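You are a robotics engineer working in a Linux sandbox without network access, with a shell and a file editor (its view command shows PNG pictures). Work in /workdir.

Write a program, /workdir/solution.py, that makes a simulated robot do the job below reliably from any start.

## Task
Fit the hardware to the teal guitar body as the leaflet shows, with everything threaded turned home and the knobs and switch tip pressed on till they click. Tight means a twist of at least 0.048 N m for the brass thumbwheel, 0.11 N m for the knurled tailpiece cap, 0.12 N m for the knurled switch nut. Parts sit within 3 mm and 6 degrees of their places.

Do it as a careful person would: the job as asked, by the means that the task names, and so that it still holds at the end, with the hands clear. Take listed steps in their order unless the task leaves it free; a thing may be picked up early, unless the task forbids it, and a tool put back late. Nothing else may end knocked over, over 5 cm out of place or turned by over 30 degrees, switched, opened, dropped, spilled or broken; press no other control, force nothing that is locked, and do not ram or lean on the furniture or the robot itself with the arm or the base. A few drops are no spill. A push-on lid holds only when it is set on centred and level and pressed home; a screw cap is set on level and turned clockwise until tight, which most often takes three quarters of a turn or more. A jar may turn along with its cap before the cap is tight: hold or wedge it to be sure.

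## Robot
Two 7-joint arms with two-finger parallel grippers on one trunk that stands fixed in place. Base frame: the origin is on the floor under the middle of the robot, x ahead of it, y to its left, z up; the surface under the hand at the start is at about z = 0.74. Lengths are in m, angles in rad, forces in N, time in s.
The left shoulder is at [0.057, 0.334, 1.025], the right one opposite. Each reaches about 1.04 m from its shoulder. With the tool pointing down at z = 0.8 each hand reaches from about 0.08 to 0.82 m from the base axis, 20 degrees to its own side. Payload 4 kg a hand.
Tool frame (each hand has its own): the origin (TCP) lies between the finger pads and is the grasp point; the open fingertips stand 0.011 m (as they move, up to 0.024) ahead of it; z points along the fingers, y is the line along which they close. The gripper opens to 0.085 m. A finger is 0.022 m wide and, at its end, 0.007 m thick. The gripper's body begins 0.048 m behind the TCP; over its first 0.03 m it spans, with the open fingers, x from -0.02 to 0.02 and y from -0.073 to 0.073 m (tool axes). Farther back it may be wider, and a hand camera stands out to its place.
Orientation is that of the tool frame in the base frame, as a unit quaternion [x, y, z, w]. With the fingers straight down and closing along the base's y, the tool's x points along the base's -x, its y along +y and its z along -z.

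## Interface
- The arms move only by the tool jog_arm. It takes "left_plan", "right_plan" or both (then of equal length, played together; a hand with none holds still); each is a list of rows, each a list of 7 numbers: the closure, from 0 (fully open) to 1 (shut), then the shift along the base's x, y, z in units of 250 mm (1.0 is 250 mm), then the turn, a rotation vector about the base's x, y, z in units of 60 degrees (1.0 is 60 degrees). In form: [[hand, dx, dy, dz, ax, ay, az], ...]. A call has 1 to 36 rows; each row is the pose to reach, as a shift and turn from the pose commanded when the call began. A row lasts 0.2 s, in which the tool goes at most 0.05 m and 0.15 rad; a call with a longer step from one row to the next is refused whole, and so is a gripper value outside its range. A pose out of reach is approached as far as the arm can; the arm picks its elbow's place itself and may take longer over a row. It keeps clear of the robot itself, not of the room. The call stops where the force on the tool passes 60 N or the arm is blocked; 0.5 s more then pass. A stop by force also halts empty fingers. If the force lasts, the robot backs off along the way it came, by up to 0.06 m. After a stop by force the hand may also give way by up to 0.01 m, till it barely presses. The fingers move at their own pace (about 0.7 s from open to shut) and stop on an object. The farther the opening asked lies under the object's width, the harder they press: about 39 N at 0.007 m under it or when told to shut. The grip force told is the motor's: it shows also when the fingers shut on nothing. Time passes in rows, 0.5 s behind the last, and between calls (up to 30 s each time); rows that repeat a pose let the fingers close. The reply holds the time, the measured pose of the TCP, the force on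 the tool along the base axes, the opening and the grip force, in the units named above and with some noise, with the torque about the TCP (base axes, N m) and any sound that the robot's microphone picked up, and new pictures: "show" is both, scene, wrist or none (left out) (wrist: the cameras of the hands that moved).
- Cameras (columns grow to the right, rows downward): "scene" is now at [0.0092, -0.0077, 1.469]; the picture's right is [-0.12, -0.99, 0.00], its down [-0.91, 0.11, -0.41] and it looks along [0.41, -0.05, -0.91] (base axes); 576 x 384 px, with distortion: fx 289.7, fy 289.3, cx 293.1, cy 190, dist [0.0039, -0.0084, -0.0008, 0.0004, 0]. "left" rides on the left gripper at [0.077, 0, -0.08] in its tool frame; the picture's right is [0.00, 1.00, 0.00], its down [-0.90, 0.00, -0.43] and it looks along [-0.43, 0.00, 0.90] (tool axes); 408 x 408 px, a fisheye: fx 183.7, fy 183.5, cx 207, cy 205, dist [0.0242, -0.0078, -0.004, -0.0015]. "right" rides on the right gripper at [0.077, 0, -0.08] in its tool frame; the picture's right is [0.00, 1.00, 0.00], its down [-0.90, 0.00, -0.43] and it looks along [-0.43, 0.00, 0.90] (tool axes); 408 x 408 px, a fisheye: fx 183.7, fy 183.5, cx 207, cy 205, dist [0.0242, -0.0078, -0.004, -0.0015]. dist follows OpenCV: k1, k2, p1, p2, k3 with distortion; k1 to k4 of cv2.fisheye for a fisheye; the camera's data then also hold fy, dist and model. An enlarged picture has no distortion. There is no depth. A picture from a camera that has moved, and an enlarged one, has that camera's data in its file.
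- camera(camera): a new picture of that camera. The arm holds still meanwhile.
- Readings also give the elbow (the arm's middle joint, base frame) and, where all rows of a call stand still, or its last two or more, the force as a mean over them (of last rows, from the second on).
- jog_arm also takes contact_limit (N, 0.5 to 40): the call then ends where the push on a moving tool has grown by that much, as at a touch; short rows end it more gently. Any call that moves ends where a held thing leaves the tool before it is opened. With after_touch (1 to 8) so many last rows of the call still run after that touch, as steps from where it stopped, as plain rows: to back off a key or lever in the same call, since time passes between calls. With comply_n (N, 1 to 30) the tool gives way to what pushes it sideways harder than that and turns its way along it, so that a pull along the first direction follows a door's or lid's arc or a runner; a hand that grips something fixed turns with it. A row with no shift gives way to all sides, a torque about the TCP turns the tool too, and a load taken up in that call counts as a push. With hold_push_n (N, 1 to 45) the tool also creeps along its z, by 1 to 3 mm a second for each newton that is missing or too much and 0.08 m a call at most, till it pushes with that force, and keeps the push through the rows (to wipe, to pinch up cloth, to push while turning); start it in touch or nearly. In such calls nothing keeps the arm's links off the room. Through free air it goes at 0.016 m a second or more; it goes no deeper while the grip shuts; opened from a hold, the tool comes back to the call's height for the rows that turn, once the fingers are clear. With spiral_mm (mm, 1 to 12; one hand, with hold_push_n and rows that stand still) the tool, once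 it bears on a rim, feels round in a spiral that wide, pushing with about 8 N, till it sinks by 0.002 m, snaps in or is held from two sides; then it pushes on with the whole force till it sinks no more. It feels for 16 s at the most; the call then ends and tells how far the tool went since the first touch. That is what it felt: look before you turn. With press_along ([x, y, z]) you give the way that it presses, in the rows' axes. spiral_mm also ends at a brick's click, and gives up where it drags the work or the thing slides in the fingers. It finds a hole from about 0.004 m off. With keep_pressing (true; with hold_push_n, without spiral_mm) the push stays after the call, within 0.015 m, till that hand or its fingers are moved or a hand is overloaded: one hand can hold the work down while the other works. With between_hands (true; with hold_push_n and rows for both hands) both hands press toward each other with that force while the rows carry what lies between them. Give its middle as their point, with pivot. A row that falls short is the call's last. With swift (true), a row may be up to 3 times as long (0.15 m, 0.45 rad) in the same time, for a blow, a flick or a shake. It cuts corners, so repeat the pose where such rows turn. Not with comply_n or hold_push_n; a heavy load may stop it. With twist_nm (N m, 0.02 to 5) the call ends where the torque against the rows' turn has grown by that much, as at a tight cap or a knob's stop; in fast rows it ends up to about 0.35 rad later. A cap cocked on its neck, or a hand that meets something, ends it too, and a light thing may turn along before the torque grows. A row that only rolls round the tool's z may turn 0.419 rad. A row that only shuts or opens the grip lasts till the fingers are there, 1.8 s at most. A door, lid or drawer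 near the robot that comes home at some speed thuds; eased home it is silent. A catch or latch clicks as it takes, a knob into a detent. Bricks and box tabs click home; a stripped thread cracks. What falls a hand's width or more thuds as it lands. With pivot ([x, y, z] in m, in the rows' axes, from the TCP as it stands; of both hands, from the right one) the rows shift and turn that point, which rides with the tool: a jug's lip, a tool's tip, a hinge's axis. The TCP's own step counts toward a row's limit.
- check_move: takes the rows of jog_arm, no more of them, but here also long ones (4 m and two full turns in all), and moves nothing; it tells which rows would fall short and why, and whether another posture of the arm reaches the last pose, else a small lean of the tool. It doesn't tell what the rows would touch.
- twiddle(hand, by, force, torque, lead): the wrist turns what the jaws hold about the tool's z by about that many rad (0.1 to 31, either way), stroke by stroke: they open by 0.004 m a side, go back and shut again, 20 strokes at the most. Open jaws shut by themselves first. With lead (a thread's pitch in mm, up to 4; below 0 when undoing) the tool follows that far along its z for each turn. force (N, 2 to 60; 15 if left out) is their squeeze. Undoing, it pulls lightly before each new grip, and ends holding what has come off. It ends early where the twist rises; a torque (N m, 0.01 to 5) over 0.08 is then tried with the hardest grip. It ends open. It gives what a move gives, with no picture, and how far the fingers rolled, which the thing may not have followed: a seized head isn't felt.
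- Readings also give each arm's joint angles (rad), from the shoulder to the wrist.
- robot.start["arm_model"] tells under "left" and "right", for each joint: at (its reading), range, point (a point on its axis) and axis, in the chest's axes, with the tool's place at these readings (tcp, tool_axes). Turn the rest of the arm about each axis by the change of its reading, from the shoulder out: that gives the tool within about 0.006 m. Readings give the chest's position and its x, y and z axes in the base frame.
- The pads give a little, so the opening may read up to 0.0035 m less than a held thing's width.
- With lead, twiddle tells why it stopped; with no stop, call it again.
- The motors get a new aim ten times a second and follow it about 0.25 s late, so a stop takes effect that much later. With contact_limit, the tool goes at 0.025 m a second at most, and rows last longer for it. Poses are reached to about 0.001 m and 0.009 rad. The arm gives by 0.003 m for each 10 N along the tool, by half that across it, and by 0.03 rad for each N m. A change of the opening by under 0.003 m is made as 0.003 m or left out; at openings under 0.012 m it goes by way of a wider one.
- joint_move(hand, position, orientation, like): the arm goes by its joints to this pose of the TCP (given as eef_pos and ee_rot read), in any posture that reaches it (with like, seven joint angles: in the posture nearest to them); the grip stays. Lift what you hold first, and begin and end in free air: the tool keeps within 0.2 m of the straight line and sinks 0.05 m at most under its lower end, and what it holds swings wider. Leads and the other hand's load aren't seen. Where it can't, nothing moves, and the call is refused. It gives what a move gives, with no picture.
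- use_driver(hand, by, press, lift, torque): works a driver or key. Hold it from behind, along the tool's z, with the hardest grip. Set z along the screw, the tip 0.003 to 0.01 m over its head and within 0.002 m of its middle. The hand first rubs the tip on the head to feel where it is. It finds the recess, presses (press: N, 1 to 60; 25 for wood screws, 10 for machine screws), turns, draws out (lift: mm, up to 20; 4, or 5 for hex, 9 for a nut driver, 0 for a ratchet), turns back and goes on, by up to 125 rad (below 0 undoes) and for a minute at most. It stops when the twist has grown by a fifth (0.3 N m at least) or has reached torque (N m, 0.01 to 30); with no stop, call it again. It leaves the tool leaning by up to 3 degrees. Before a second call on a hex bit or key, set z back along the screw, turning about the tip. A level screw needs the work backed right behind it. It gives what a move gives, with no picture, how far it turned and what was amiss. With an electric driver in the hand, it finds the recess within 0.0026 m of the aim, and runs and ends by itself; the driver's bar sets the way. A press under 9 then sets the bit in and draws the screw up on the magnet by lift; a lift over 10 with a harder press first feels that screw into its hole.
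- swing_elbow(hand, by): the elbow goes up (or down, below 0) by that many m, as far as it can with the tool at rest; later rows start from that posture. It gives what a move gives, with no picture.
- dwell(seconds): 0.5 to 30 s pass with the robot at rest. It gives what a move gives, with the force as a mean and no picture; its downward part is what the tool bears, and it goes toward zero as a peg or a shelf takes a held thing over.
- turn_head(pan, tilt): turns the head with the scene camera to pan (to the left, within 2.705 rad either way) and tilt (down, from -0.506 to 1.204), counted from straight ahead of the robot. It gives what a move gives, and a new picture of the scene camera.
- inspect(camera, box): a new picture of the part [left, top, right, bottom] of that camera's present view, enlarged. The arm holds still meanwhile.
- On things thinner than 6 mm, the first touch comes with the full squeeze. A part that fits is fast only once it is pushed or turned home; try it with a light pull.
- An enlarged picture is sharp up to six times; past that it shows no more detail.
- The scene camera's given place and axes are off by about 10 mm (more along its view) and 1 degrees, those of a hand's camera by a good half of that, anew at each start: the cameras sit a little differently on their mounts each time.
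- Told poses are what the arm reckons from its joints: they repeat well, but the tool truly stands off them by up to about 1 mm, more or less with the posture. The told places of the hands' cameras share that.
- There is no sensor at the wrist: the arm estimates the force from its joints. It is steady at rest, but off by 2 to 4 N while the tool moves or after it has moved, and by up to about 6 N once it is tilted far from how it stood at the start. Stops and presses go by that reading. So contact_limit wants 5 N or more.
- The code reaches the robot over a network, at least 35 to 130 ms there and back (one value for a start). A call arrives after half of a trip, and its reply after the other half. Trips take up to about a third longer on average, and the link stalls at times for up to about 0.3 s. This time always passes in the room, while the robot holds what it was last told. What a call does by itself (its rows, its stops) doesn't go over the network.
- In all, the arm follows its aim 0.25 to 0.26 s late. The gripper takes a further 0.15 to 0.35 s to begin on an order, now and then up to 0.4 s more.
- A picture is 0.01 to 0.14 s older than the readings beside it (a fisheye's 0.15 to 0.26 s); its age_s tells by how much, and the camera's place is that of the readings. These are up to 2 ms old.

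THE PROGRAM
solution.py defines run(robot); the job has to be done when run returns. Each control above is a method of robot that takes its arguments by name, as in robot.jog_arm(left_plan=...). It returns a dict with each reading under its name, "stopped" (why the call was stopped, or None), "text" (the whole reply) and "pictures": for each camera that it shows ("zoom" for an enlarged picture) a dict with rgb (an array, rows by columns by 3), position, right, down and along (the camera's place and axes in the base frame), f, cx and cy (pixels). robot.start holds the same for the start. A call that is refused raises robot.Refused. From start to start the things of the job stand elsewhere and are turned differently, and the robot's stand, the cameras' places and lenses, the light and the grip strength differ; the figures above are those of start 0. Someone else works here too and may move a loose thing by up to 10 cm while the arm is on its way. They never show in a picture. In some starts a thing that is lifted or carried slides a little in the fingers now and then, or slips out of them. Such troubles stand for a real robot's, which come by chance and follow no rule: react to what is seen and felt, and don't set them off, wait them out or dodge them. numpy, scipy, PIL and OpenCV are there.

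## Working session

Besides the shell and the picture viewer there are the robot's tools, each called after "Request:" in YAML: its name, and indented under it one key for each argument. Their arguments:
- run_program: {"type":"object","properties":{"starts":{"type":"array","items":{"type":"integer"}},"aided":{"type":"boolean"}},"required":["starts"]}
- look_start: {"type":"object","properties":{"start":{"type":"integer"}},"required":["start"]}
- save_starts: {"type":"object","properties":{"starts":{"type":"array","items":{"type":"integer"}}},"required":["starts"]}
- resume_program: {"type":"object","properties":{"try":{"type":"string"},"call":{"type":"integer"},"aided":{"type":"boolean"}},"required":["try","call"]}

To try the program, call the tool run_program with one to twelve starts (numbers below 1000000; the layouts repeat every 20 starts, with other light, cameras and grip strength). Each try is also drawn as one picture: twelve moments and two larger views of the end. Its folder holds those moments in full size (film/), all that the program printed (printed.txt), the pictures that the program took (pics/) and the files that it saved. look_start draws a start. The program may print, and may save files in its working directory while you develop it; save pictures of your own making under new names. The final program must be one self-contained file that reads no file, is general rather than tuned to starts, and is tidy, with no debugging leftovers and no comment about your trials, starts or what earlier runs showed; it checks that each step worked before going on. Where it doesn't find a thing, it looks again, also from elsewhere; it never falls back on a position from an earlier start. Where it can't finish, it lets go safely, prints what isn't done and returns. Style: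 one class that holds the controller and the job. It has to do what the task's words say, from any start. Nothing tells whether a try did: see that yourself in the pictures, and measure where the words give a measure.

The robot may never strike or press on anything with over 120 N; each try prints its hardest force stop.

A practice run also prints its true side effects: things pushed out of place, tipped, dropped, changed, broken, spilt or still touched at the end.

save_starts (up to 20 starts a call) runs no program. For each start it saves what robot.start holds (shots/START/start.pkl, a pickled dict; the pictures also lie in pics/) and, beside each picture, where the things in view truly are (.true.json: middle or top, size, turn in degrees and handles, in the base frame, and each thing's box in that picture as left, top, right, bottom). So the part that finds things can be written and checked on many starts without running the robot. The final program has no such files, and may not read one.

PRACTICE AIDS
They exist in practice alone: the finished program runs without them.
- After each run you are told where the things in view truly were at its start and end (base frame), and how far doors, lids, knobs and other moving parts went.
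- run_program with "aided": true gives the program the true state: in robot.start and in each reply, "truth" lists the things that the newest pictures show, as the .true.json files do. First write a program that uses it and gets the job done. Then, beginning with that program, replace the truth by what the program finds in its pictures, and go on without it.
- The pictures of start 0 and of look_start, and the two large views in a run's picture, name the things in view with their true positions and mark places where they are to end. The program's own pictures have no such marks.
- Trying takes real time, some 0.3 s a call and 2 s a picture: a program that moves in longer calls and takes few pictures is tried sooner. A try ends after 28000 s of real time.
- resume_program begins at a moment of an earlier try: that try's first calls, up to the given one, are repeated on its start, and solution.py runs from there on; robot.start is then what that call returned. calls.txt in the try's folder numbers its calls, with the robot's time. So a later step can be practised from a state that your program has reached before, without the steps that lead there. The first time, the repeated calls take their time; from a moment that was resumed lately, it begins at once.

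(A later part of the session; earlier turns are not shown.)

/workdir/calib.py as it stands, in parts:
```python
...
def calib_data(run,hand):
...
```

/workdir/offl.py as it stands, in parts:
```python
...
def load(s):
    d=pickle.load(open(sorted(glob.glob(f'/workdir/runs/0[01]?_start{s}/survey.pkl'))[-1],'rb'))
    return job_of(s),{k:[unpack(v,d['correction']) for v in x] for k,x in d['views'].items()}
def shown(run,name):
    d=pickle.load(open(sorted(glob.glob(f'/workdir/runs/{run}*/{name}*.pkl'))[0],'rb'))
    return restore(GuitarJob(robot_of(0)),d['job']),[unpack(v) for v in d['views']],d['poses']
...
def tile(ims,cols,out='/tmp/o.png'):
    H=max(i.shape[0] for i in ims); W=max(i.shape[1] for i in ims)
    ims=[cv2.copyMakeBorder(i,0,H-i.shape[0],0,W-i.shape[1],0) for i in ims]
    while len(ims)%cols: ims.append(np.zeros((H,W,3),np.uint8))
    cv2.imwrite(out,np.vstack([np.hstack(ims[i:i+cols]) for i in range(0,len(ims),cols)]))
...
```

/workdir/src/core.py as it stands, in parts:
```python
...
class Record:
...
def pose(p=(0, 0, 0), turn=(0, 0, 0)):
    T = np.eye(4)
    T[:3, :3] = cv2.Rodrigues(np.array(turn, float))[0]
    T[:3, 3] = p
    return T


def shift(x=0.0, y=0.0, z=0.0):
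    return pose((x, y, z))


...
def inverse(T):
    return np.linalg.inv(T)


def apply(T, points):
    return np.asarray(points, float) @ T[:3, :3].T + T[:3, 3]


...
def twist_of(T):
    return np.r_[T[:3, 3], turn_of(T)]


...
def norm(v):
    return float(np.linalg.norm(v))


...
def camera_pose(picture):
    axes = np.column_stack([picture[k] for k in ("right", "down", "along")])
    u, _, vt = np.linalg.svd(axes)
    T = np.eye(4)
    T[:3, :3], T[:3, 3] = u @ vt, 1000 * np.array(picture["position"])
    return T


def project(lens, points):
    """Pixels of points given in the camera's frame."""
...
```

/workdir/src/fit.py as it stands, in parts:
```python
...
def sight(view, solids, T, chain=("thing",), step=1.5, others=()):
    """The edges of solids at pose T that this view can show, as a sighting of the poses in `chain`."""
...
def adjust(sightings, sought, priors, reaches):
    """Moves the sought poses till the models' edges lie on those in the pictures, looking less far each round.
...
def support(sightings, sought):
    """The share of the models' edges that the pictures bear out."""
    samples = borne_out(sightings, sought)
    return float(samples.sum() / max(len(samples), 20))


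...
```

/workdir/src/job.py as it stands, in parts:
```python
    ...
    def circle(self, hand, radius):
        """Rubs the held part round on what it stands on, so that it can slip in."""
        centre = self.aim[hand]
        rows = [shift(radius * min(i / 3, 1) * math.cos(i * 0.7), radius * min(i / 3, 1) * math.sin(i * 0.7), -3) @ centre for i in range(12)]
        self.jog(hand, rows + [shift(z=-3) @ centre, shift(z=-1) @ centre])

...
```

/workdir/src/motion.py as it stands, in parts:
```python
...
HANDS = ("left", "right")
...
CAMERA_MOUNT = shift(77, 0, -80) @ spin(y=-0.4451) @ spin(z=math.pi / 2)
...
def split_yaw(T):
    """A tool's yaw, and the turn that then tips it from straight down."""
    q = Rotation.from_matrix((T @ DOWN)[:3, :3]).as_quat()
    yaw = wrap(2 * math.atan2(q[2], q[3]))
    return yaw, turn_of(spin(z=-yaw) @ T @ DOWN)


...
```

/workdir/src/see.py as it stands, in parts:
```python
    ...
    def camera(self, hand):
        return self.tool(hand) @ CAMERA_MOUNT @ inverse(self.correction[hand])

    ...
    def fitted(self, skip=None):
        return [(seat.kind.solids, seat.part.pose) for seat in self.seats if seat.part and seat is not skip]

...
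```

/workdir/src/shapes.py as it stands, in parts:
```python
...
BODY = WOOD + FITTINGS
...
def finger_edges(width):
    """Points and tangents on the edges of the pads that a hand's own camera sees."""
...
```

```bash
cd /workdir && for r in runs/02[58]_start*; do echo "== $r"; awk '/===== switch tip/{f=1} f' $r/log.txt | grep -E "lowered|pushed|heard|checked|SETBACK" | head -7 | cut -c1-150; done 2>/dev/null | head -130
```

```text
== runs/025_start32
[1382s 1830r #758] lowered 0 foot 20.74 wanted 21.50 [0.41 0.04] [-3.0, -0.8, 3.2] 9.30
[1384s 1837r #759]     jog_arm ['heard: snap']
[1384s 1837r #759] pushed 12.54 [-6.0, -2.7, 13.5] 1
[1390s 1844r #765] checked [ 0.15  0.38 -0.79] 0.30 fit 0.90 colour 0.00
== runs/025_start33
[1455s 1880r #745] lowered 0 foot 20.84 wanted 21.50 [-0.01 -0.45] [-1.2, -0.6, 4.1] 9.60
[1458s 1886r #746]     jog_arm ['heard: snap']
[1458s 1886r #746] pushed 11.84 [-1.9, -2.0, 12.8] 1
[1464s 1894r #752] checked [ 0.17  0.33 -0.44] 0.19 fit 0.90 colour 0.00
== runs/025_start34
[1374s 1830r #750] lowered 0 foot 20.81 wanted 21.50 [0.33 0.41] [-0.9, -1.6, 2.3] 10.10
[1376s 1835r #751]     jog_arm ['heard: snap']
[1376s 1835r #751] pushed 12.51 [-3.1, -4.4, 16.8] 1
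[1382s 1842r #757] checked [ 0.19  0.42 -0.98] 0.36 fit 0.90 colour 0.00
== runs/025_start35
== runs/025_start36
[1445s 1951r #783] lowered 0 foot 22.52 wanted 21.50 [0.35 0.04] [0.4, 1.4, 6.0] 9.90
[1447s 1958r #784]     jog_arm ['heard: snap']
[1447s 1958r #784] pushed 15.02 [-1.4, -2.1, 20.5] 1
[1452s 1968r #790] checked [0.58 0.06 0.1 ] 0.20 fit 0.91 colour 0.00
== runs/025_start37
[1375s 1841r #734] lowered 0 foot 21.29 wanted 21.50 [ 0.06 -0.06] [0.2, -0.1, 2.2] 9.90
[1377s 1847r #735]     jog_arm ['heard: snap']
[1377s 1847r #735] pushed 13.19 [-2.4, -1.6, 13.7] 1
[1383s 1855r #741] checked [ 0.11  0.16 -0.29] 0.12 fit 0.94 colour 0.00
== runs/025_start38
[1382s 1809r #758] lowered 0 foot 21.36 wanted 21.50 [-0.13 -0.02] [-0.5, -1.6, 3.5] 9.70
[1384s 1816r #759]     jog_arm ['heard: snap']
[1384s 1816r #759] pushed 13.16 [-3.7, -3.7, 20.5] 1
[1390s 1823r #765] checked [-0.13  0.25 -0.4 ] 0.16 fit 0.92 colour 0.00
== runs/025_start39
== runs/025_start40
[1436s 1851r #767] lowered 0 foot 20.64 wanted 21.50 [-0.22  0.19] [-1.4, -0.3, 4.0] 10.10
[1439s 1856r #768]     jog_arm ['heard: snap']
[1439s 1856r #768] pushed 12.44 [-6.4, -2.2, 18.8] 1
[1444s 1864r #774] checked [ 0.17  0.39 -0.39] 0.19 fit 0.90 colour 0.00
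== runs/025_start41
[1394s 1838r #770] lowered 0 foot 20.91 wanted 21.50 [0.13 0.31] [0.0, 0.8, 4.6] 9.70
[1397s 1843r #771]     jog_arm ['heard: snap']
[1397s 1843r #771] pushed 12.91 [-2.8, -2.5, 15.6] 1
[1402s 1852r #777] checked [ 0.17  0.08 -0.71] 0.24 fit 0.90 colour 0.00
== runs/025_start42
[1638s 2180r #874] lowered 0 foot 20.54 wanted 21.50 [0.12 0.08] [-1.5, 0.5, 3.3] 10.00
[1641s 2187r #875]     jog_arm ['heard: snap']
[1641s 2187r #875] pushed 12.14 [-4.6, -2.0, 15.8] 1
[1647s 2196r #881] checked [ 0.26  0.35 -0.31] 0.18 fit 0.84 colour 0.00
== runs/025_start43
[1394s 1865r #771] lowered 0 foot 24.40 wanted 21.50 [ 0.17 -0.06] [0.1, 1.8, 1.4] 10.00
[1398s 1877r #773] lowered 1.20 foot 24.40 wanted 21.50 [-0.13  0.14] [0.0, 1.2, 0.0] 10.00
[1400s 1881r #774] pushed 20.40 [-0.3, 2.1, 23.7] 0
[1409s 1893r #780] SETBACK the switch tip has come off 
[1437s 1927r #798] SETBACK the switch tip can't be slid 
[1468s 1966r #810] SETBACK there was no room for the fingers at the switch tip 
[1478s 1978r #818] SETBACK the switch tip isn't where it was expected 
== runs/028_start44
[1417s 1780r #762] lowered 0 foot 20.82 wanted 21.50 [0.26 0.01] [-1.5, 0.7, 2.4] 10.10
[1419s 1786r #763]     jog_arm ['heard: snap']
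[1419s 1786r #763] pushed 12.32 [-2.7, 0.1, 13.4] 1
[1425s 1796r #769] checked [ 0.27  0.38 -0.62] 0.26 fit 0.89 colour 0.00
== runs/028_start45
== runs/028_start46
[1382s 1738r #737] lowered 0 foot 20.57 wanted 21.50 [-0.17 -0.07] [-0.7, 1.1, 2.0] 9.70
[1384s 1743r #738]     jog_arm ['heard: snap']
[1384s 1743r #738] pushed 12.47 [-1.4, -1.8, 16.2] 1
[1390s 1752r #744] checked [ 0.32  0.48 -0.68] 0.30 fit 0.89 colour 0.00
== runs/028_start47
[2095s 3019r #1076] lowered 0 foot 22.52 wanted 21.50 [-0.15 -0.56] [-1.9, 1.1, -0.1] 9.90
[2097s 3024r #1077] pushed 22.32 [-3.6, -0.7, 27.3] 0
[2105s 3031r #1083] SETBACK the switch tip has come off 
[2134s 3055r #1104] SETBACK the switch tip lies the other way round 
[2183s 3093r #1132] SETBACK the switch tip has moved 
[2215s 3123r #1152] SETBACK the switch tip lies the other way round 
== runs/028_start48
[1476s 1856r #768] lowered 0 foot 20.91 wanted 21.50 [-0.23  0.13] [0.0, -2.1, 2.9] 9.20
[1478s 1862r #769]     jog_arm ['heard: snap']
[1478s 1862r #769] pushed 13.01 [-3.3, -3.4, 15.0] 1
[1484s 1870r #775] checked [ 0.39  0.18 -0.74] 0.29 fit 0.91 colour 0.00
== runs/028_start49
[1530s 1892r #848] lowered 0 foot 20.84 wanted 21.50 [0.36 0.44] [1.0, 0.5, 3.7] 9.60
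[1532s 1897r #849]     jog_arm ['heard: snap']
[1532s 1897r #849] pushed 12.74 [-0.8, -3.0, 16.1] 1
[1538s 1904r #855] checked [ 0.3   0.38 -0.35] 0.20 fit 0.92 colour 0.00
== runs/028_start50
== runs/028_start51
[1422s 1818r #761] lowered 0 foot 21.96 wanted 21.50 [ 0.64 -0.26] [0.2, 1.0, 6.8] 9.20
[1424s 1825r #762]     jog_arm ['heard: snap']
[1424s 1825r #762] pushed 14.46 [-4.5, -3.3, 20.4] 1
[1429s 1834r #768] checked [ 0.59 -0.13  0.04] 0.20 fit 0.86 colour 0.00
== runs/028_start52
[1506s 1897r #815] lowered 0 foot 23.62 wanted 21.50 [-0.23 -0.59] [0.3, 0.2, 0.1] 9.60
[1510s 1910r #817] lowered 1.20 foot 21.32 wanted 21.50 [0.37 0.81] [0.3, 1.4, 3.8] 9.60
[1512s 1916r #818]     jog_arm ['heard: snap']
[1512s 1916r #818] pushed 13.12 [-3.0, -2.2, 16.2] 1
[1518s 1924r #824] checked [ 0.07  0.39 -0.85] 0.31 fit 0.94 colour 0.00
== runs/028_start53
[1419s 1772r #736] lowered 0 foot 20.79 wanted 21.50 [-0.04 -0.12] [-0.3, -2.0, 5.3] 9.50
[1422s 1778r #737]     jog_arm ['heard: snap']
[1422s 1778r #737] pushed 12.49 [-1.2, -3.7, 16.4] 1
[1428s 1786r #743] checked [ 0.27  0.09 -1.04] 0.36 fit 0.92 colour 0.00
== runs/028_start54
[1508s 1879r #836] lowered 0 foot 21.51 wanted 21.50 [-0.55 -0.31] [-2.0, 0.9, 3.1] 10.10
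[1511s 1884r #837]     jog_arm ['heard: snap']
[1511s 1884r #837] pushed 13.51 [-7.4, -2.3, 20.3] 1
[1517s 1891r #843] checked [-0.73  0.29 -0.06] 0.26 fit 0.89 colour 0.00
== runs/028_start55
[1466s 1852r #768] lowered 0 foot 20.49 wanted 21.50 [0.51 0.1 ] [-0.8, -0.9, 3.7] 9.70
[1468s 1859r #769]     jog_arm ['heard: snap']
[1468s 1859r #769] pushed 11.69 [0.5, -3.9, 13.2] 1
[1474s 1869r #775] checked [ 0.36  0.56 -0.64] 0.31 fit 0.84 colour 0.00
```

```bash
cd /workdir && cat calib.py; cat offl.py; grep -E "calibrated|target " runs/028_start47/log.txt | cut -c1-220 | head -30; ls runs/028_start47 | head -40
```

```text
exec(open('/workdir/offl.py').read())
import json,re
def calib_data(run,hand):
    line=[l for l in open(f'{run}/log.txt') if f'calibrated {hand}' in l][0]
    n=int(re.search(r'#(\d+)',line)[1]); calls=[l.split()[-1] for l in open(f'{run}/calls.txt')]
    k=calls[:n].count('inspect'); zooms=sorted(glob.glob(f'{run}/pics/*_zoom.json'),key=lambda p:int(p.split('/')[-1].split('_')[0]))[k-12:k]
    views=[]
    for i,z in enumerate(zooms):
        p=json.load(open(z)); p['rgb']=cv2.imread(z[:-4]+'png')[:,:,::-1].copy()
        image,grain=prepare(p['rgb']); told=camera_pose(p)
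        views.append(Record(stop=i//4,told=told,tool=told@inverse(CAMERA_MOUNT),camera=told,width=(85.1,50.1,16.1)[i//4],lens=lens_of(p),rgb=p['rgb'],image=image,grain=grain))
    nums=[np.array(x.split(),float) for x in re.findall(r'\[([-0-9. ]+)\]',line)[:2]]
    return views,nums,line
def replay(run,hand,body=None):
    views,nums,line=calib_data(run,hand)
    j=GuitarJob(robot_of(0)); it=iter(views)
    def look(*a,**k):
        v=next(it); v.body=j.body; return v
    j.look=look; j.station=j.rest=lambda *a,**k:None
    w=[0]; j.open_to=lambda h,x:w.__setitem__(0,x+0.1); j.width=lambda h:w[0]
    left=calib_data(run,'left')[1][1]
    j.body=pose(left[:3],left[3:]) if body is None else body
    try: j.calibrate(hand)
    except Setback as e: print(e)
    return j,views
if __name__=='__main__':
    run='/workdir/runs/028_start47'
    j,views=replay(run,'right')
    ims=[]
    for i in (0,4,8):
        v=views[i]; im=v.rgb[:,:,::-1].copy(); P,_=finger_edges(v.width)
        for u in project(v.lens,apply(j.correction['right']@inverse(CAMERA_MOUNT),P)): cv2.circle(im,(int(u[0]*8),int(u[1]*8)),5,(255,0,255),-1,cv2.LINE_AA,3)
        ims.append(im)
    tile(ims+[draw(views[i],[(BODY,j.body)],1) for i in (3,7,11)],3)
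import sys,pickle,glob,time,subprocess
subprocess.run("cd /workdir; cat src/core.py src/shapes.py src/fit.py $(for f in find motion see grasp job; do [ -f src/$f.py ] && echo src/$f.py; done) devtail.py > /tmp/lib_%d.py"%__import__('os').getpid(),shell=True)
exec(compile(open('/tmp/lib_%d.py'%__import__('os').getpid()).read().replace("open('log.txt', 'w')","__import__('sys').stdout"),'/tmp/lib_%d.py'%__import__('os').getpid(),'exec'))
exec(open('/tmp/seed.py').read())
np.set_printoptions(precision=2,suppress=True,linewidth=170)
cv2.setNumThreads(1)
def unpack(d,corr=None):
    v=Record(**d); v.lens=Record(**v.lens)
    if v.rgb.ndim<3: v.rgb=cv2.imdecode(v.rgb,1)
    v.image,v.grain=prepare(v.rgb)
    if not hasattr(v,'stop'): v.stop=tuple(np.round(v.told[:3,3]/7))
    if corr is not None: v.camera=v.told@inverse(corr[v.hand])
    return v
def robot_of(s): return Record(start=pickle.load(open(f'/workdir/shots/{s%20}/start.pkl','rb')))
def job_of(s): return seeded(robot_of(s),s)
def load(s):
    d=pickle.load(open(sorted(glob.glob(f'/workdir/runs/0[01]?_start{s}/survey.pkl'))[-1],'rb'))
    return job_of(s),{k:[unpack(v,d['correction']) for v in x] for k,x in d['views'].items()}
def shown(run,name):
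    d=pickle.load(open(sorted(glob.glob(f'/workdir/runs/{run}*/{name}*.pkl'))[0],'rb'))
    return restore(GuitarJob(robot_of(0)),d['job']),[unpack(v) for v in d['views']],d['poses']
def draw(v,items,scale=2,col=(255,0,255)):
    im=cv2.resize(v.rgb[:,:,::-1],None,fx=scale,fy=scale,interpolation=cv2.INTER_CUBIC)
    for sol,T in items:
        M=inverse(v.camera)@T; eye=inverse(M)[:3,3]
        P,_=all_edges(sol,eye,1.5); P=P[~hidden(sol,P,eye)]
        for u in project(v.lens,apply(M,P)):
            u=(u+0.5)*scale-0.5
            if abs(u).max()<1e4: cv2.circle(im,(int(u[0]*8),int(u[1]*8)),5,col,-1,cv2.LINE_AA,3)
    return im
def tile(ims,cols,out='/tmp/o.png'):
    H=max(i.shape[0] for i in ims); W=max(i.shape[1] for i in ims)
    ims=[cv2.copyMakeBorder(i,0,H-i.shape[0],0,W-i.shape[1],0) for i in ims]
    while len(ims)%cols: ims.append(np.zeros((H,W,3),np.uint8))
    cv2.imwrite(out,np.vstack([np.hstack(ims[i:i+cols]) for i in range(0,len(ims),cols)]))
def ortho(views,low,high,z,ppm=1.5,items=(),prisms=()):
    x,y=np.meshgrid(np.arange(high[0],low[0],-1/ppm),np.arange(high[1],low[1],-1/ppm),indexing='ij')
    G=np.dstack([x,y,np.full_like(x,z)]); out=np.zeros(x.shape+(3,),np.uint8)
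    for v in sorted(views,key=lambda v:v.lens.fx):
        px=project(v.lens,apply(inverse(v.camera),G)); ok=in_frame(v.lens,px)
        out[ok]=sample(v.rgb,px)[ok][:,::-1]
    eye=views[0].camera[:3,3]
    for name,sol,T in items:
        e=apply(inverse(T),eye); P,_=all_edges(sol,e,2.0); P=apply(T,P[~hidden(sol,P,e)])
        Q=eye+(P-eye)*((z-eye[2])/(P[:,2:]-eye[2]))
        U=np.c_[(high[1]-Q[:,1])*ppm,(high[0]-Q[:,0])*ppm]
        for u in U: cv2.circle(out,(int(u[0]*8),int(u[1]*8)),4,(255,0,255),-1,cv2.LINE_AA,3)
        if len(U): cv2.putText(out,name,(int(U[:,0].min()),int(U[:,1].min())-2),0,0.38,(0,0,160),1,cv2.LINE_AA)
    for o,top,_ in prisms: cv2.polylines(out,[np.int32(np.c_[(high[1]-o[:,1])*ppm,(high[0]-o[:,0])*ppm])],True,(0,200,0),1)
    return out
TRUTH=pickle.load(open('/workdir/truth.pkl','rb'))
RECT={'left':((-185,200),(315,510)),'right':((-185,-545),(315,-215))}
KINDS=[PAD,SILVER,BLACK,RING,WHEEL,BRIDGE,BAR,CAP,JACK,WASHER,NUT,AMBER,VOLUME,TIP]
[27s 57r #24] calibrated left [-0.23 -1.85 -3.3  -0.02 -0.88 -0.2 ] [565.82 -15.31 782.65  -0.    -0.    -0.  ] 0.93 0.80 [array([-0.06,  0.09,  0.03]), array([-0.01, -0.03,  0.01]), array([ 0.07, -0.07, -0.04])]
[76s 171r #70] calibrated right [-3.75 -5.61  5.42  1.61 -1.68 -0.49] [568.76 -15.4  781.1   -0.     0.     0.  ] 0.90 0.64 [array([ 0.12, -0.03, -0.07]), array([0.05, 0.02, 0.09]), array([-0.17,  0.01, -0.02])]
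[113s 232r #100] target [ 0.56  0.16 -0.45] 0.05 fit 0.97
[135s 259r #115] target [0.13 0.05 0.02] 0.07 fit 0.96
[149s 273r #128] target [-0.6   0.08 -0.44] -0.04 fit 0.93
[172s 296r #143] target [ 0.32 -0.02  0.09] -0.08 fit 0.90
[186s 310r #156] target [-0.05  0.07  0.06] 0.03 fit 0.94
[228s 356r #179] target [ 0.   -0.15  0.31] 0.01 fit 0.94
[481s 1093r #321] target [-0.03  0.08 -0.35] -0.01 fit 0.93
[586s 1332r #362] target [ 0.13  0.03 -0.22] 0.01 fit 0.97
[692s 1552r #403] target [-0.13 -0.09  0.65] 0.01 fit 0.96
[746s 1628r #426] target [-0.11  0.17 -0.89] -0.05 fit 0.84
[782s 1673r #445] target [ 0.03 -0.02 -0.23] -0.00 fit 0.93
[800s 1691r #458] target [-0.11 -0.08  0.92] 0.12 fit 0.94
[825s 1718r #473] target [ 0.31 -0.06 -0.13] -0.04 fit 0.92
[840s 1736r #486] target [0.23 0.12 0.87] 0.06 fit 0.94
[866s 1762r #501] target [ 0.21 -0.05 -0.01] 0.04 fit 0.89
[881s 1779r #514] target [-1.21  0.03 -0.69] 0.02 fit 0.85
[902s 1806r #529] target [0.01 0.05 0.19] 0.03 fit 0.88
[922s 1824r #543] target [-2.49 -0.7   0.7 ] -0.26 fit 0.78
[943s 1842r #558] target [0.1  0.02 1.09] 0.06 fit 0.80
[1044s 1942r #582] target [0.91 0.66 0.22] -0.13 fit 0.81
[1064s 1963r #598] target [0.01 0.08 0.18] -0.03 fit 0.82
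[1167s 2063r #623] target [ 0.72  0.26 -0.26] -0.18 fit 0.72
[1189s 2087r #638] target [ 0.09  0.12 -0.45] -0.15 fit 0.65
[1206s 2102r #651] target [ 0.04 -0.15  0.62] -0.08 fit 0.79
[1230s 2127r #666] target [-0.29 -0.26  0.14] 0.01 fit 0.59
[1247s 2144r #679] target [-0.26  0.56 -0.46] 0.24 fit 0.89
[1267s 2163r #694] target [-0.06 -0.03  0.  ] 0.08 fit 0.88
[1461s 2361r #760] target [-1.53 -0.55  0.25] 0.18 fit 0.84
000_stock.jpg
000_stock.pkl
001_stock.jpg
001_stock.pkl
002_target.jpg
002_target.pkl
003_examine.jpg
003_examine.pkl
004_hover.jpg
004_hover.pkl
005_held.jpg
005_held.pkl
006_target.jpg
006_target.pkl
007_check.jpg
007_check.pkl
008_target.jpg
008_target.pkl
009_examine.jpg
009_examine.pkl
010_hover.jpg
010_hover.pkl
011_held.jpg
011_held.pkl
012_target.jpg
012_target.pkl
013_check.jpg
013_check.pkl
014_target.jpg
014_target.pkl
015_examine.jpg
015_examine.pkl
016_search.jpg
016_search.pkl
017_target.jpg
017_target.pkl
018_examine.jpg
018_examine.pkl
019_search.jpg
019_search.pkl
```

```bash
cd /workdir && cat > cal2.py <<'EOF'
src=open('/workdir/calib.py').read().split("if __name__")[0]; exec(src)
import sys
run=sys.argv[1]; hand=sys.argv[2]
views,nums,line=calib_data(f'/workdir/runs/{run}',hand)
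print(line.strip())
corr0=pose(nums[0][:3],nums[0][3:]/200); body0=pose(nums[1][:3],nums[1][3:])
j,vs,_=shown(run,'002'); 
fingers=[]
for i in (0,4,8):
    P,Tn=finger_edges(views[i].width); fingers.append(Record(view=views[i],points=P,tangents=Tn,chain=["camera",inverse(CAMERA_MOUNT)]))
body_views=[(v,f'stop {i//4}') for i,v in enumerate(views) if i%4]
def solve(sig,usefingers=True,extra=()):
    found={'camera':corr0,'body':j.body,**{s:np.eye(4) for _,s in body_views+list(extra)}}
    pri={'camera':(np.eye(4),[8]*3+[0.012]*3),'body':(j.body,[5,5,5,1e-4,1e-4,0.05]),**{s:(np.eye(4),[sig]*3+[1e-6]*3) for _,s in body_views+list(extra)}}
    for r in ((4,3,2,2),(2,1.5,1,0.7,0.5,0.5)):
        seen=[]
        for v,s in body_views+list(extra):
            v.camera=inverse(found[s])@v.told@inverse(found['camera'])
            x=sight(v,BODY,found['body'],step=2.0); x.chain=['camera',inverse(v.told),s,'body']; seen.append(x)
        found=adjust(fingers*usefingers+seen,found,pri,r)
    print('sig',sig,'fingers',usefingers,twist_of(found['camera'])*[1,1,1,200,200,200],twist_of(found['body'])[:3],'f %.2f'%support(fingers,found),[round(support([s],found),2) for s in seen],[found[f'stop {i}'][:3,3] for i in range(3)])
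    return found
for sig in (0.1,1,3):
    for uf in (True,False): f=solve(sig,uf)
f=solve(3,True)
# later views
for p in sorted(glob.glob(f'/workdir/runs/{run}/*_target.pkl')):
    jj,vs,poses=shown(run,p.split('/')[-1][:3])
    v=vs[0]
    if norm(twist_of(inverse(v.told)@v.camera@jj.correction[hand]))>1e-6: continue
    out=[]
    for c in (jj.correction[hand],f['camera']):
        for v in vs: v.camera=v.told@inverse(c)
        B={'b':poses[0]}
        for r in ((4,3,2),(1.5,1,0.7,0.5)):
            seen=[sight(v,BODY,B['b'],('b',),1.5,jj.fitted()) for v in vs[:2]]
            B=adjust(seen,B,{'b':(f['body'],[5,5,5,1e-5,1e-5,1e-4])},r)
        out+= [B['b'][:3,3],round(support(seen,B),2)]
    print(p.split('/')[-1],'yaw %.2f'%split_yaw(vs[0].tool)[0],*out)
EOF
python3 cal2.py 028_start47 right
```

```text
[76s 171r #70] calibrated right [-3.75 -5.61  5.42  1.61 -1.68 -0.49] [568.76 -15.4  781.1   -0.     0.     0.  ] 0.90 0.64 [array([ 0.12, -0.03, -0.07]), array([0.05, 0.02, 0.09]), array([-0.17,  0.01, -0.02])]
sig 0.1 fingers True [-3.77 -5.57  4.41  2.19 -1.47 -0.31] [567.67 -14.99 780.41] f 0.89 [0.89, 0.76, 0.7, 0.83, 0.77, 0.76, 0.43, 0.35, 0.59] [array([ 0.09, -0.14, -0.04]), array([-0.04, -0.01,  0.06]), array([-0.05,  0.15, -0.02])]
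sig 0.1 fingers False [-4.06 -8.64  2.08  0.27 -1.13 -0.84] [566.45 -15.07 778.93] f 0.39 [0.89, 0.78, 0.74, 0.84, 0.8, 0.79, 0.96, 0.89, 0.73] [array([-0.01, -0.08, -0.01]), array([ 0.01,  0.08, -0.01]), array([-0.  ,  0.  ,  0.02])]
sig 1 fingers True [-3.93 -6.44  4.91  0.26 -1.26 -0.47] [569.25 -14.14 780.55] f 0.91 [0.89, 0.79, 0.75, 0.84, 0.8, 0.79, 0.96, 0.9, 0.73] [array([ 0.29, -0.94,  0.02]), array([ 0.58, -0.76, -0.04]), array([-0.85,  1.75, -0.  ])]
sig 1 fingers False [-4.09 -8.4   2.16  0.21 -1.08 -0.77] [566.76 -14.95 778.92] f 0.40 [0.89, 0.77, 0.74, 0.84, 0.8, 0.79, 0.96, 0.89, 0.73] [array([ 0.  , -0.18,  0.01]), array([ 0.06,  0.03, -0.08]), array([-0.14,  0.17, -0.02])]
sig 3 fingers True [-3.89 -6.49  4.93  0.16 -1.31 -0.37] [569.28 -14.23 780.61] f 0.91 [0.9, 0.79, 0.75, 0.84, 0.8, 0.79, 0.96, 0.9, 0.73] [array([ 0.32, -0.85, -0.03]), array([ 0.71, -0.67, -0.11]), array([-0.84,  1.94, -0.04])]
sig 3 fingers False [-3.8  -7.1   2.61  0.18 -1.13 -0.65] [567.98 -14.45 778.98] f 0.63 [0.9, 0.79, 0.75, 0.84, 0.8, 0.79, 0.96, 0.9, 0.73] [array([ 0.13, -0.41, -0.21]), array([ 0.29, -0.21, -0.31]), array([-0.7 ,  0.96, -0.24])]
sig 3 fingers True [-3.89 -6.49  4.93  0.16 -1.31 -0.37] [569.28 -14.23 780.61] f 0.91 [0.9, 0.79, 0.75, 0.84, 0.8, 0.79, 0.96, 0.9, 0.73] [array([ 0.32, -0.85, -0.03]), array([ 0.71, -0.67, -0.11]), array([-0.84,  1.94, -0.04])]
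002_target.pkl yaw 0.01 [569.34 -15.25 780.7 ] 0.92 [569.78 -15.04 780.72] 0.94
006_target.pkl yaw -0.00 [569.35 -15.08 780.16] 0.88 [569.7  -15.09 780.77] 0.88
008_target.pkl yaw 0.00 [569.07 -15.11 780.28] 0.93 [569.49 -14.89 780.26] 0.93
012_target.pkl yaw 0.00 [568.94 -15.22 780.5 ] 0.86 [569.38 -15.07 780.58] 0.91
014_target.pkl yaw 0.00 [569.38 -15.08 780.56] 0.88 [569.77 -14.86 780.54] 0.89
017_target.pkl yaw 0.00 [569.43 -15.22 780.85] 0.89 [569.83 -15.01 780.82] 0.91
026_target.pkl yaw 0.00 [569.27 -15.14 780.58] 0.88 [569.66 -14.93 780.55] 0.89
030_target.pkl yaw -0.00 [569.4  -15.11 780.27] 0.91 [569.81 -14.9  780.31] 0.92
034_target.pkl yaw 0.00 [569.29 -15.22 780.89] 0.9 [569.7  -15.01 780.91] 0.92
037_target.pkl yaw 0.00 [569.35 -15.06 780.11] 0.83 [569.65 -14.83 780.07] 0.82
042_target.pkl yaw 0.00 [569.15 -15.01 779.77] 0.66 [569.47 -14.93 780.32] 0.69
044_target.pkl yaw 0.00 [569.07 -15.11 780.66] 0.94 [569.52 -14.9  780.65] 0.94
048_target.pkl yaw 0.00 [569.01 -15.11 780.55] 0.66 [569.4  -14.93 780.68] 0.67
050_target.pkl yaw 0.00 [569.34 -15.04 780.79] 0.79 [569.75 -14.8  780.8 ] 0.8
054_target.pkl yaw 0.00 [569.4  -14.76 779.95] 0.64 [569.62 -14.75 780.66] 0.67
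056_target.pkl yaw 0.00 [569.1  -15.07 780.63] 0.85 [569.62 -14.83 780.56] 0.86
060_target.pkl yaw 0.01 [568.83 -15.09 780.64] 0.65 [569.34 -14.81 780.37] 0.66
110_target.pkl yaw 0.77 [565.38 -22.41 781.49] 0.8 [565.48 -22.03 781.59] 0.8
114_target.pkl yaw 0.77 [565.37 -22.52 781.02] 0.62 [565.53 -22.2  781.26] 0.62
116_target.pkl yaw 0.78 [565.62 -22.47 781.49] 0.79 [565.69 -22.12 781.68] 0.79
120_target.pkl yaw 0.78 [565.28 -22.35 780.62] 0.75 [565.41 -22.04 780.78] 0.74
147_target.pkl yaw 0.77 [564.02 -22.46 781.55] 0.73 [564.15 -22.08 781.46] 0.73
151_target.pkl yaw 0.77 [563.93 -22.41 781.53] 0.74 [564.11 -22.05 781.65] 0.74
```

```bash
cd /workdir && cat > cal3.py <<'EOF'
src=open('/workdir/calib.py').read().split("if __name__")[0]; exec(src)
ims=[]
for run,cs in (('028_start47',[pose((-3.89,-6.49,4.93),np.array((0.16,-1.31,-0.37))/200),pose((-4.06,-10.2,5.4),np.array((0.27,-1.13,-0.84))/200)]),('028_start46',None)):
    views,nums,line=calib_data(f'/workdir/runs/{run}','right'); print(line)
    cs=cs or [pose(nums[0][:3],nums[0][3:]/200)]
    for i in (0,4,8):
        v=views[i]; im=cv2.resize(v.rgb[:,:,::-1],None,fx=1.3,fy=1.3); P,_=finger_edges(v.width)
        for c,col in zip(cs,((255,0,255),(0,255,255))):
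            for u in project(v.lens,apply(c@inverse(CAMERA_MOUNT),P))*1.3: cv2.circle(im,(int(u[0]*8),int(u[1]*8)),5,col,-1,cv2.LINE_AA,3)
        ims.append(im)
tile(ims,3)
EOF
python3 cal3.py; grep -h "truly\|teal" runs/028_start47/printed.txt | head -2; python3 -c "
import pickle
T=pickle.load(open('/workdir/truth.pkl','rb')); print(T[7] if 7 in T else list(T)[:3])" | cut -c1-400
```

```text
[76s 171r #70] calibrated right [-3.75 -5.61  5.42  1.61 -1.68 -0.49] [568.76 -15.4  781.1   -0.     0.     0.  ] 0.90 0.64 [array([ 0.12, -0.03, -0.07]), array([0.05, 0.02, 0.09]), array([-0.17,  0.01, -0.02])]

[81s 153r #70] calibrated right [-1.64  0.7   9.64 -1.46  1.02  1.69] [427.77  41.69 782.64   0.     0.    -0.01] 0.90 0.83 [array([ 0.1 , -0.15, -0.03]), array([-0.06, -0.03,  0.13]), array([-0.04,  0.19, -0.1 ])]

[{'name': 'teal guitar body', 'centre': [0.565, -0.015, 0.774], 'size': [0.436, 0.315, 0.069], 'yaw': -90.0, 'tilt': 0, 'foot_top_z': [0.74, 0.809], 'box': [175, 101, 367, 256]}, {'name': 'grey foam pad', 'centre': [0.505, -0.308, 0.754], 'size': [0.034, 0.066, 0.012], 'yaw': 0.0, 'tilt': 0, 'foot_top_z': [0.748, 0.76], 'box': [115, 148, 151, 169]}, {'name': 'silver neck pickup', 'centre': [0.59, 
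```

View /tmp/o.png

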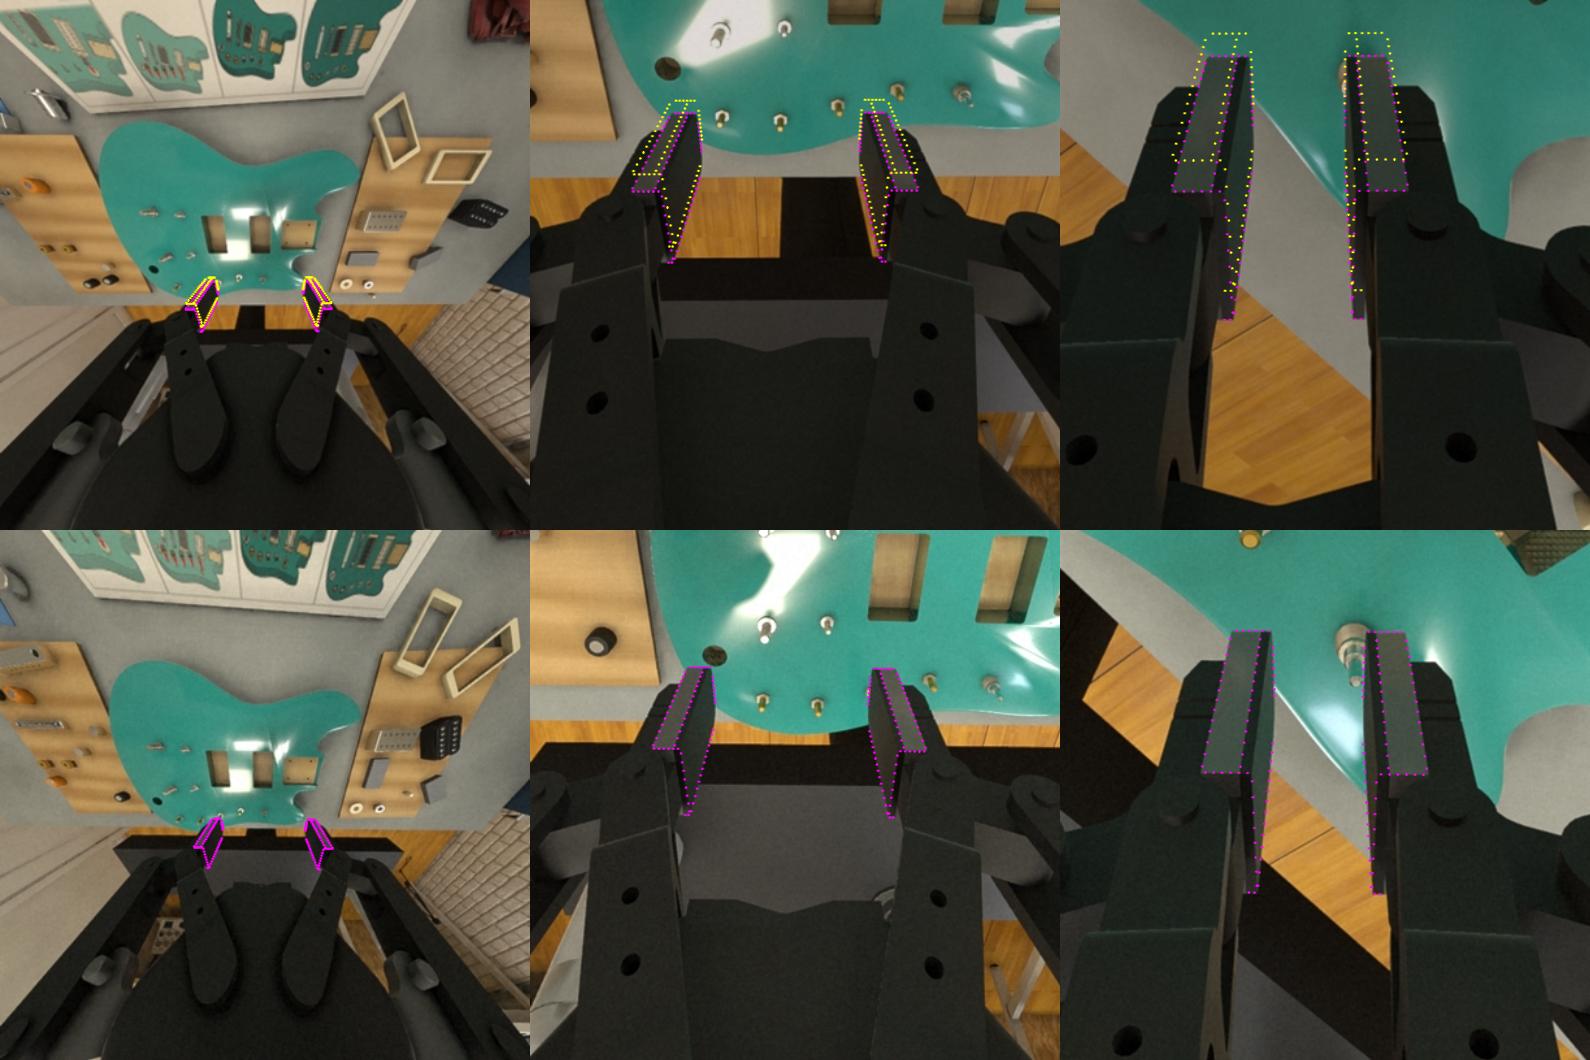

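Request:
save_starts:
  starts: [47,46,45,50]

```text
shots/47: start.pkl, pics/000_scene.true.json, pics/000_right.true.json, pics/000_left.true.json
shots/46: start.pkl, pics/000_scene.true.json, pics/000_right.true.json, pics/000_left.true.json
shots/45: start.pkl, pics/000_scene.true.json, pics/000_right.true.json, pics/000_left.true.json
shots/50: start.pkl, pics/000_scene.true.json, pics/000_right.true.json, pics/000_left.true.json
```

```bash
cd /workdir && cat > /tmp/m.py <<'EOF'
exec(open('/workdir/offl.py').read())
for s in list(range(20))+[45,46,47,50]:
    st=pickle.load(open(f'/workdir/shots/{s}/start.pkl','rb'))
    out=[]
    for h in HANDS:
        T=shift(*(1000*np.array(st[h+'_eef_pos']))); T[:3,:3]=Rotation.from_quat(st[h+'_ee_rot']).as_matrix()
        p=st['pictures'][h]
        out+=[twist_of(inverse(T)@camera_pose(p)@inverse(CAMERA_MOUNT))*[1,1,1,200,200,200],round(p['f'],1),p['cx'],p['cy']]
    print(s,*out)
EOF
python3 /tmp/m.py
```

```text
0 [-0.05  0.72  0.15  0.16 -0.12 -0.08] 183.7 207.0 205.0 [ 0.63  0.39  0.23  0.    0.07 -0.24] 183.7 207.0 205.0
1 [-0.79 -0.    0.12  0.06  0.08  0.35] 183.7 207.0 205.0 [-0.13  0.59  0.27 -0.06 -0.08  0.09] 183.7 207.0 205.0
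2 [ 0.7   0.86  0.3  -0.03  0.25 -0.28] 183.7 207.0 205.0 [ 0.55 -0.1   0.15 -0.08  0.13  0.1 ] 183.7 207.0 205.0
3 [-0.73  0.85  0.07  0.19 -0.33  0.2 ] 183.7 207.0 205.0 [ 0.2   0.26 -0.2   0.33 -0.41  0.28] 183.7 207.0 205.0
4 [-0.41 -0.54  0.19  0.38  0.12 -0.19] 183.7 207.0 205.0 [-0.25 -0.25  0.35  0.19 -0.13 -0.07] 183.7 207.0 205.0
5 [-0.38 -1.    0.33  0.07 -0.19  0.19] 183.7 207.0 205.0 [-0.96  0.06  0.05  0.02 -0.14  0.09] 183.7 207.0 205.0
6 [-0.82  0.14 -0.02  0.1  -0.06  0.06] 183.7 207.0 205.0 [-0.1   0.19  0.1  -0.   -0.25 -0.12] 183.7 207.0 205.0
7 [-0.78 -0.52  0.52 -0.31 -0.2   0.1 ] 183.7 207.0 205.0 [-0.95  0.49  0.16 -0.11 -0.11 -0.06] 183.7 207.0 205.0
8 [-0.16 -0.45  0.25 -0.15  0.01  0.14] 183.7 207.0 205.0 [-0.55 -0.07  0.25 -0.04 -0.01  0.12] 183.7 207.0 205.0
9 [ 0.61  0.67  0.21  0.    0.01 -0.16] 183.7 207.0 205.0 [ 0.54 -0.    0.15  0.1   0.01  0.16] 183.7 207.0 205.0
10 [ 0.49 -0.12  0.39 -0.31  0.23  0.38] 183.7 207.0 205.0 [-0.16 -0.47  0.14 -0.18  0.1   0.36] 183.7 207.0 205.0
11 [ 0.46  0.58  0.26 -0.24 -0.1   0.04] 183.7 207.0 205.0 [ 0.17 -0.26  0.17 -0.18 -0.08 -0.31] 183.7 207.0 205.0
12 [-0.23 -0.8   0.18 -0.38 -0.06  0.1 ] 183.7 207.0 205.0 [-0.89 -0.34 -0.18 -0.25 -0.21 -0.02] 183.7 207.0 205.0
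13 [ 0.2  -0.27  0.29  0.07 -0.02  0.44] 183.7 207.0 205.0 [-0.14 -0.78 -0.03  0.19  0.05  0.42] 183.7 207.0 205.0
14 [ 0.82 -0.37  0.11 -0.2   0.3  -0.12] 183.7 207.0 205.0 [-0.18 -0.67  0.31 -0.24  0.3  -0.21] 183.7 207.0 205.0
15 [ 0.51  0.5   0.21 -0.02 -0.23 -0.12] 183.7 207.0 205.0 [ 0.44 -0.41  0.34  0.3  -0.15 -0.3 ] 183.7 207.0 205.0
16 [-0.41 -0.45 -0.01 -0.1   0.12 -0.02] 183.7 207.0 205.0 [-0.52  0.35  0.09 -0.2   0.11 -0.18] 183.7 207.0 205.0
17 [0.17 0.43 0.26 0.1  0.16 0.09] 183.7 207.0 205.0 [ 0.1  -0.49  0.1   0.25 -0.01 -0.  ] 183.7 207.0 205.0
18 [ 0.01 -0.78  0.8  -0.06  0.27  0.14] 183.7 207.0 205.0 [-0.28  0.11  0.21 -0.18  0.15  0.03] 183.7 207.0 205.0
19 [ 0.12 -0.31  0.22  0.05  0.04  0.08] 183.7 207.0 205.0 [-0.1  -0.33  0.2   0.09  0.01 -0.01] 183.7 207.0 205.0
45 [-0.67  0.5   0.23  0.04 -0.19  0.08] 183.7 207.0 205.0 [ 1.32  0.28  0.52  0.25  0.21 -0.1 ] 183.7 207.0 205.0
46 [-0.52 -0.57  0.38  0.03  0.21 -0.24] 183.7 207.0 205.0 [-0.29  0.3   0.21  0.1   0.28 -0.24] 183.7 207.0 205.0
47 [-0.2  -0.52  0.1   0.12 -0.26 -0.08] 183.7 207.0 205.0 [ 2.58  0.29  1.78  0.11 -0.16 -0.25] 183.7 207.0 205.0
50 [ 0.09  0.57  0.29  0.05 -0.03  0.14] 183.7 207.0 205.0 [ 0.66  0.03  0.05 -0.02  0.14  0.32] 183.7 207.0 205.0
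```

```bash
cd /workdir && cat > /tmp/m.py <<'EOF'
exec(open('/workdir/offl.py').read())
for run in ('028_start47','028_start46'):
  n=0
  for p in sorted(glob.glob(f'/workdir/runs/{run}/*_[he][ox]*.pkl')):
    d=pickle.load(open(p,'rb')); T=d['views'][-1]['tool']
    hand=min(HANDS,key=lambda h:norm(d['job']['aim'][h][:3,3]-T[:3,3]))
    b=d['job']['bias'][hand]; n+=1
    if n<14 or (hand=='right' and n%2 and n<70): print(p.split('/')[-2][-2:],p.split('/')[-1][:9],hand,'yaw %5.2f'%split_yaw(T)[0],T[:3,3].round(),'world',b,'tool',b@T[:3,:3])
EOF
python3 /tmp/m.py; cat shots/47/pics/000_right.json; echo; python3 -c "
import pickle; d=pickle.load(open('/workdir/shots/47/start.pkl','rb')); print(d['text'][:3000])"
```

```text
47 003_exami right yaw  1.57 [ 557. -375.  862.] world [ 0.67  3.63 -1.64] tool [3.64 0.68 1.63]
47 004_hover right yaw  1.57 [ 505. -306.  788.] world [ 0.69  3.35 -1.65] tool [3.35 0.7  1.65]
47 009_exami right yaw -1.19 [ 437. -422.  861.] world [ 1.8  -3.51 -1.79] tool [ 3.92 -0.38  1.8 ]
47 010_hover right yaw -1.20 [ 507. -473.  787.] world [ 1.79 -2.87 -2.58] tool [ 3.81 -0.42  1.85]
47 015_exami right yaw  1.28 [ 635. -588.  862.] world [ 1.58  3.33 -1.86] tool [3.64 0.57 1.87]
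47 018_exami right yaw  0.71 [ 590. -591. 1034.] world [ 3.05  2.31 -1.99] tool [3.82 0.25 2.  ]
47 027_exami right yaw -0.23 [ 548. -551.  862.] world [ 3.97 -0.73 -2.02] tool [ 4.03 -0.22  2.01]
47 031_exami right yaw  1.29 [ 617. -582.  861.] world [ 1.9   3.37 -1.67] tool [3.77 0.87 1.67]
47 035_exami right yaw -0.45 [ 507. -523.  862.] world [ 3.99 -1.56 -1.92] tool [ 4.27 -0.32  1.93]
47 038_exami right yaw  1.28 [ 641. -568.  862.] world [ 1.73  3.23 -1.67] tool [3.6  0.72 1.67]
47 039_hover right yaw  1.28 [ 606. -498.  796.] world [ 1.87  3.04 -1.68] tool [3.45 0.91 1.69]
47 045_exami right yaw  1.57 [ 643. -375.  870.] world [ 0.8   3.29 -1.89] tool [3.3  0.78 1.9 ]
47 046_hover right yaw  1.57 [ 591. -306.  804.] world [ 0.63  3.49 -1.69] tool [3.49 0.64 1.69]
47 052_hover right yaw  1.57 [ 679. -413.  784.] world [ 0.64  3.29 -1.99] tool [3.29 0.63 1.99]
47 058_hover right yaw  0.60 [ 727. -292.  793.] world [ 3.59  1.94 -1.47] tool [3.94 0.58 1.72]
47 111_exami right yaw  0.53 [ 406. -368.  864.] world [ 3.51  1.59 -1.84] tool [3.82 0.4  1.86]
47 117_exami right yaw  0.26 [ 388. -411.  867.] world [ 3.95  0.69 -2.03] tool [3.98 0.36 2.05]
47 148_exami right yaw  0.26 [ 346. -446.  857.] world [ 3.83  0.86 -2.09] tool [3.93 0.17 2.08]
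47 153_exami right yaw  1.55 [ 494. -188.  896.] world [ 0.68  2.95 -2.04] tool [2.97 0.6  2.03]
47 155_exami right yaw  1.51 [ 490. -190.  897.] world [ 0.72  3.15 -2.04] tool [3.19 0.53 2.04]
47 157_exami right yaw  0.97 [ 567. -443.  860.] world [ 2.63  3.13 -1.73] tool [4.07 0.4  1.72]
47 160_exami right yaw -1.32 [ 497. -313.  859.] world [ 1.46 -3.63 -2.01] tool [ 3.88 -0.51  2.01]
47 162_exami right yaw -1.30 [ 495. -317.  860.] world [ 1.63 -3.39 -1.72] tool [ 3.69 -0.67  1.74]
47 164_exami right yaw -1.31 [ 497. -312.  860.] world [ 1.52 -3.42 -1.94] tool [ 3.7  -0.59  1.94]
47 166_exami right yaw -1.31 [ 497. -312.  859.] world [ 1.37 -3.34 -1.83] tool [ 3.57 -0.47  1.84]
47 168_exami right yaw -1.31 [ 498. -313.  860.] world [ 1.84 -3.09 -1.67] tool [ 3.47 -0.97  1.65]
47 170_exami right yaw -1.31 [ 497. -311.  860.] world [ 1.41 -3.31 -1.93] tool [ 3.57 -0.5   1.92]
47 172_exami right yaw -1.30 [ 498. -311.  860.] world [ 1.5  -3.35 -2.12] tool [ 3.61 -0.56  2.14]
46 003_exami right yaw  0.05 [ 353. -315.  862.] world [0.16 0.29 0.02] tool [ 0.18 -0.28 -0.02]
46 004_hover right yaw  0.05 [ 416. -261.  790.] world [ 0.38  0.4  -0.2 ] tool [ 0.4  -0.39  0.2 ]
46 010_exami right yaw  0.66 [ 359. -491.  861.] world [ 0.2   0.27 -0.14] tool [ 0.33 -0.09  0.14]
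46 011_hover right yaw  0.67 [ 379. -411.  790.] world [ 0.64  0.56 -0.11] tool [ 0.85 -0.04  0.11]
46 016_exami right yaw  0.52 [ 455. -426.  871.] world [ 0.33  0.23 -0.35] tool [ 0.41 -0.03  0.35]
46 017_hover right yaw  0.52 [ 486. -350.  806.] world [ 0.43  0.55 -0.06] tool [ 0.65 -0.26  0.05]
46 022_exami right yaw  1.61 [ 536. -321.  870.] world [ 0.41  0.53 -0.05] tool [0.51 0.43 0.05]
46 023_hover right yaw  1.61 [ 483. -260.  806.] world [ 0.19  0.47 -0.02] tool [0.46 0.21 0.02]
46 028_exami right yaw -0.78 [ 516. -347.  860.] world [0.59 0.63 0.08] tool [-0.03 -0.86 -0.08]
46 029_hover right yaw -0.77 [ 597. -357.  786.] world [ 0.14  0.45 -0.05] tool [-0.21 -0.42  0.05]
46 034_exami right yaw -0.28 [ 550. -287.  859.] world [ 0.4   0.49 -0.26] tool [ 0.25 -0.59  0.26]
46 035_hover right yaw -0.28 [ 623. -255.  793.] world [ 0.29  0.38 -0.12] tool [ 0.17 -0.46  0.12]
46 040_exami left yaw -0.00 [366. 354. 868.] world [ 0.29 -0.49 -0.09] tool [0.29 0.49 0.09]
46 082_exami right yaw  0.79 [ 318. -327.  864.] world [-0.14  0.32 -0.06] tool [ 0.13 -0.32  0.06]
46 088_exami right yaw  0.52 [ 313. -379.  866.] world [0.07 0.01 0.05] tool [ 0.06  0.02 -0.05]
46 118_exami right yaw  0.53 [ 339. -430.  864.] world [ 0.86  0.15 -0.13] tool [0.81 0.3  0.13]
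{"position": [0.4248, -0.203, 1.0987], "right": [0.0008, 1.0, -0.0005], "down": [0.9014, -0.0004, 0.4331], "along": [0.4331, -0.0009, -0.9014], "f": 183.7, "cx": 207.0, "cy": 205.0, "fy": 183.5, "dist": [0.0242, -0.0078, -0.004, -0.0015], "model": "fisheye", "age_s": 0.222}
time: 0.0
left_eef_pos: [0.5403, 0.3191, 0.9971]
left_ee_rot: [0.0, 1.0, 0.0, 0.0]
left_ft_force: [0.0, 0.0, 0.0]
left_torque: [0.0, 0.0, 0.0]
left_width: 0.0853
left_grasp_force: 0.0
left_joint angles: [-0.445, 0.564, -0.78, 1.422, 0.398, 1.318, 2.786]
left_elbow: [0.256, 0.4319, 1.3832]
right_eef_pos: [0.5046, -0.2034, 1.0207]
right_ee_rot: [0.001, 1.0, 0.0, 0.001]
right_ft_force: [0.0, 0.0, 0.0]
right_torque: [0.0, 0.0, 0.0]
right_width: 0.0853
right_grasp_force: 0.0
right_joint angles: [-0.297, 0.559, -0.963, 1.431, 0.459, 1.388, 2.463]
right_elbow: [0.2658, -0.402, 1.3842]
chest position: [-0.0002, -0.0002, 1.0245]
chest axes: [[1.0, -0.0004, 0.0], [0.0004, 1.0, 0.0], [0.0, 0.0, 1.0]]
```

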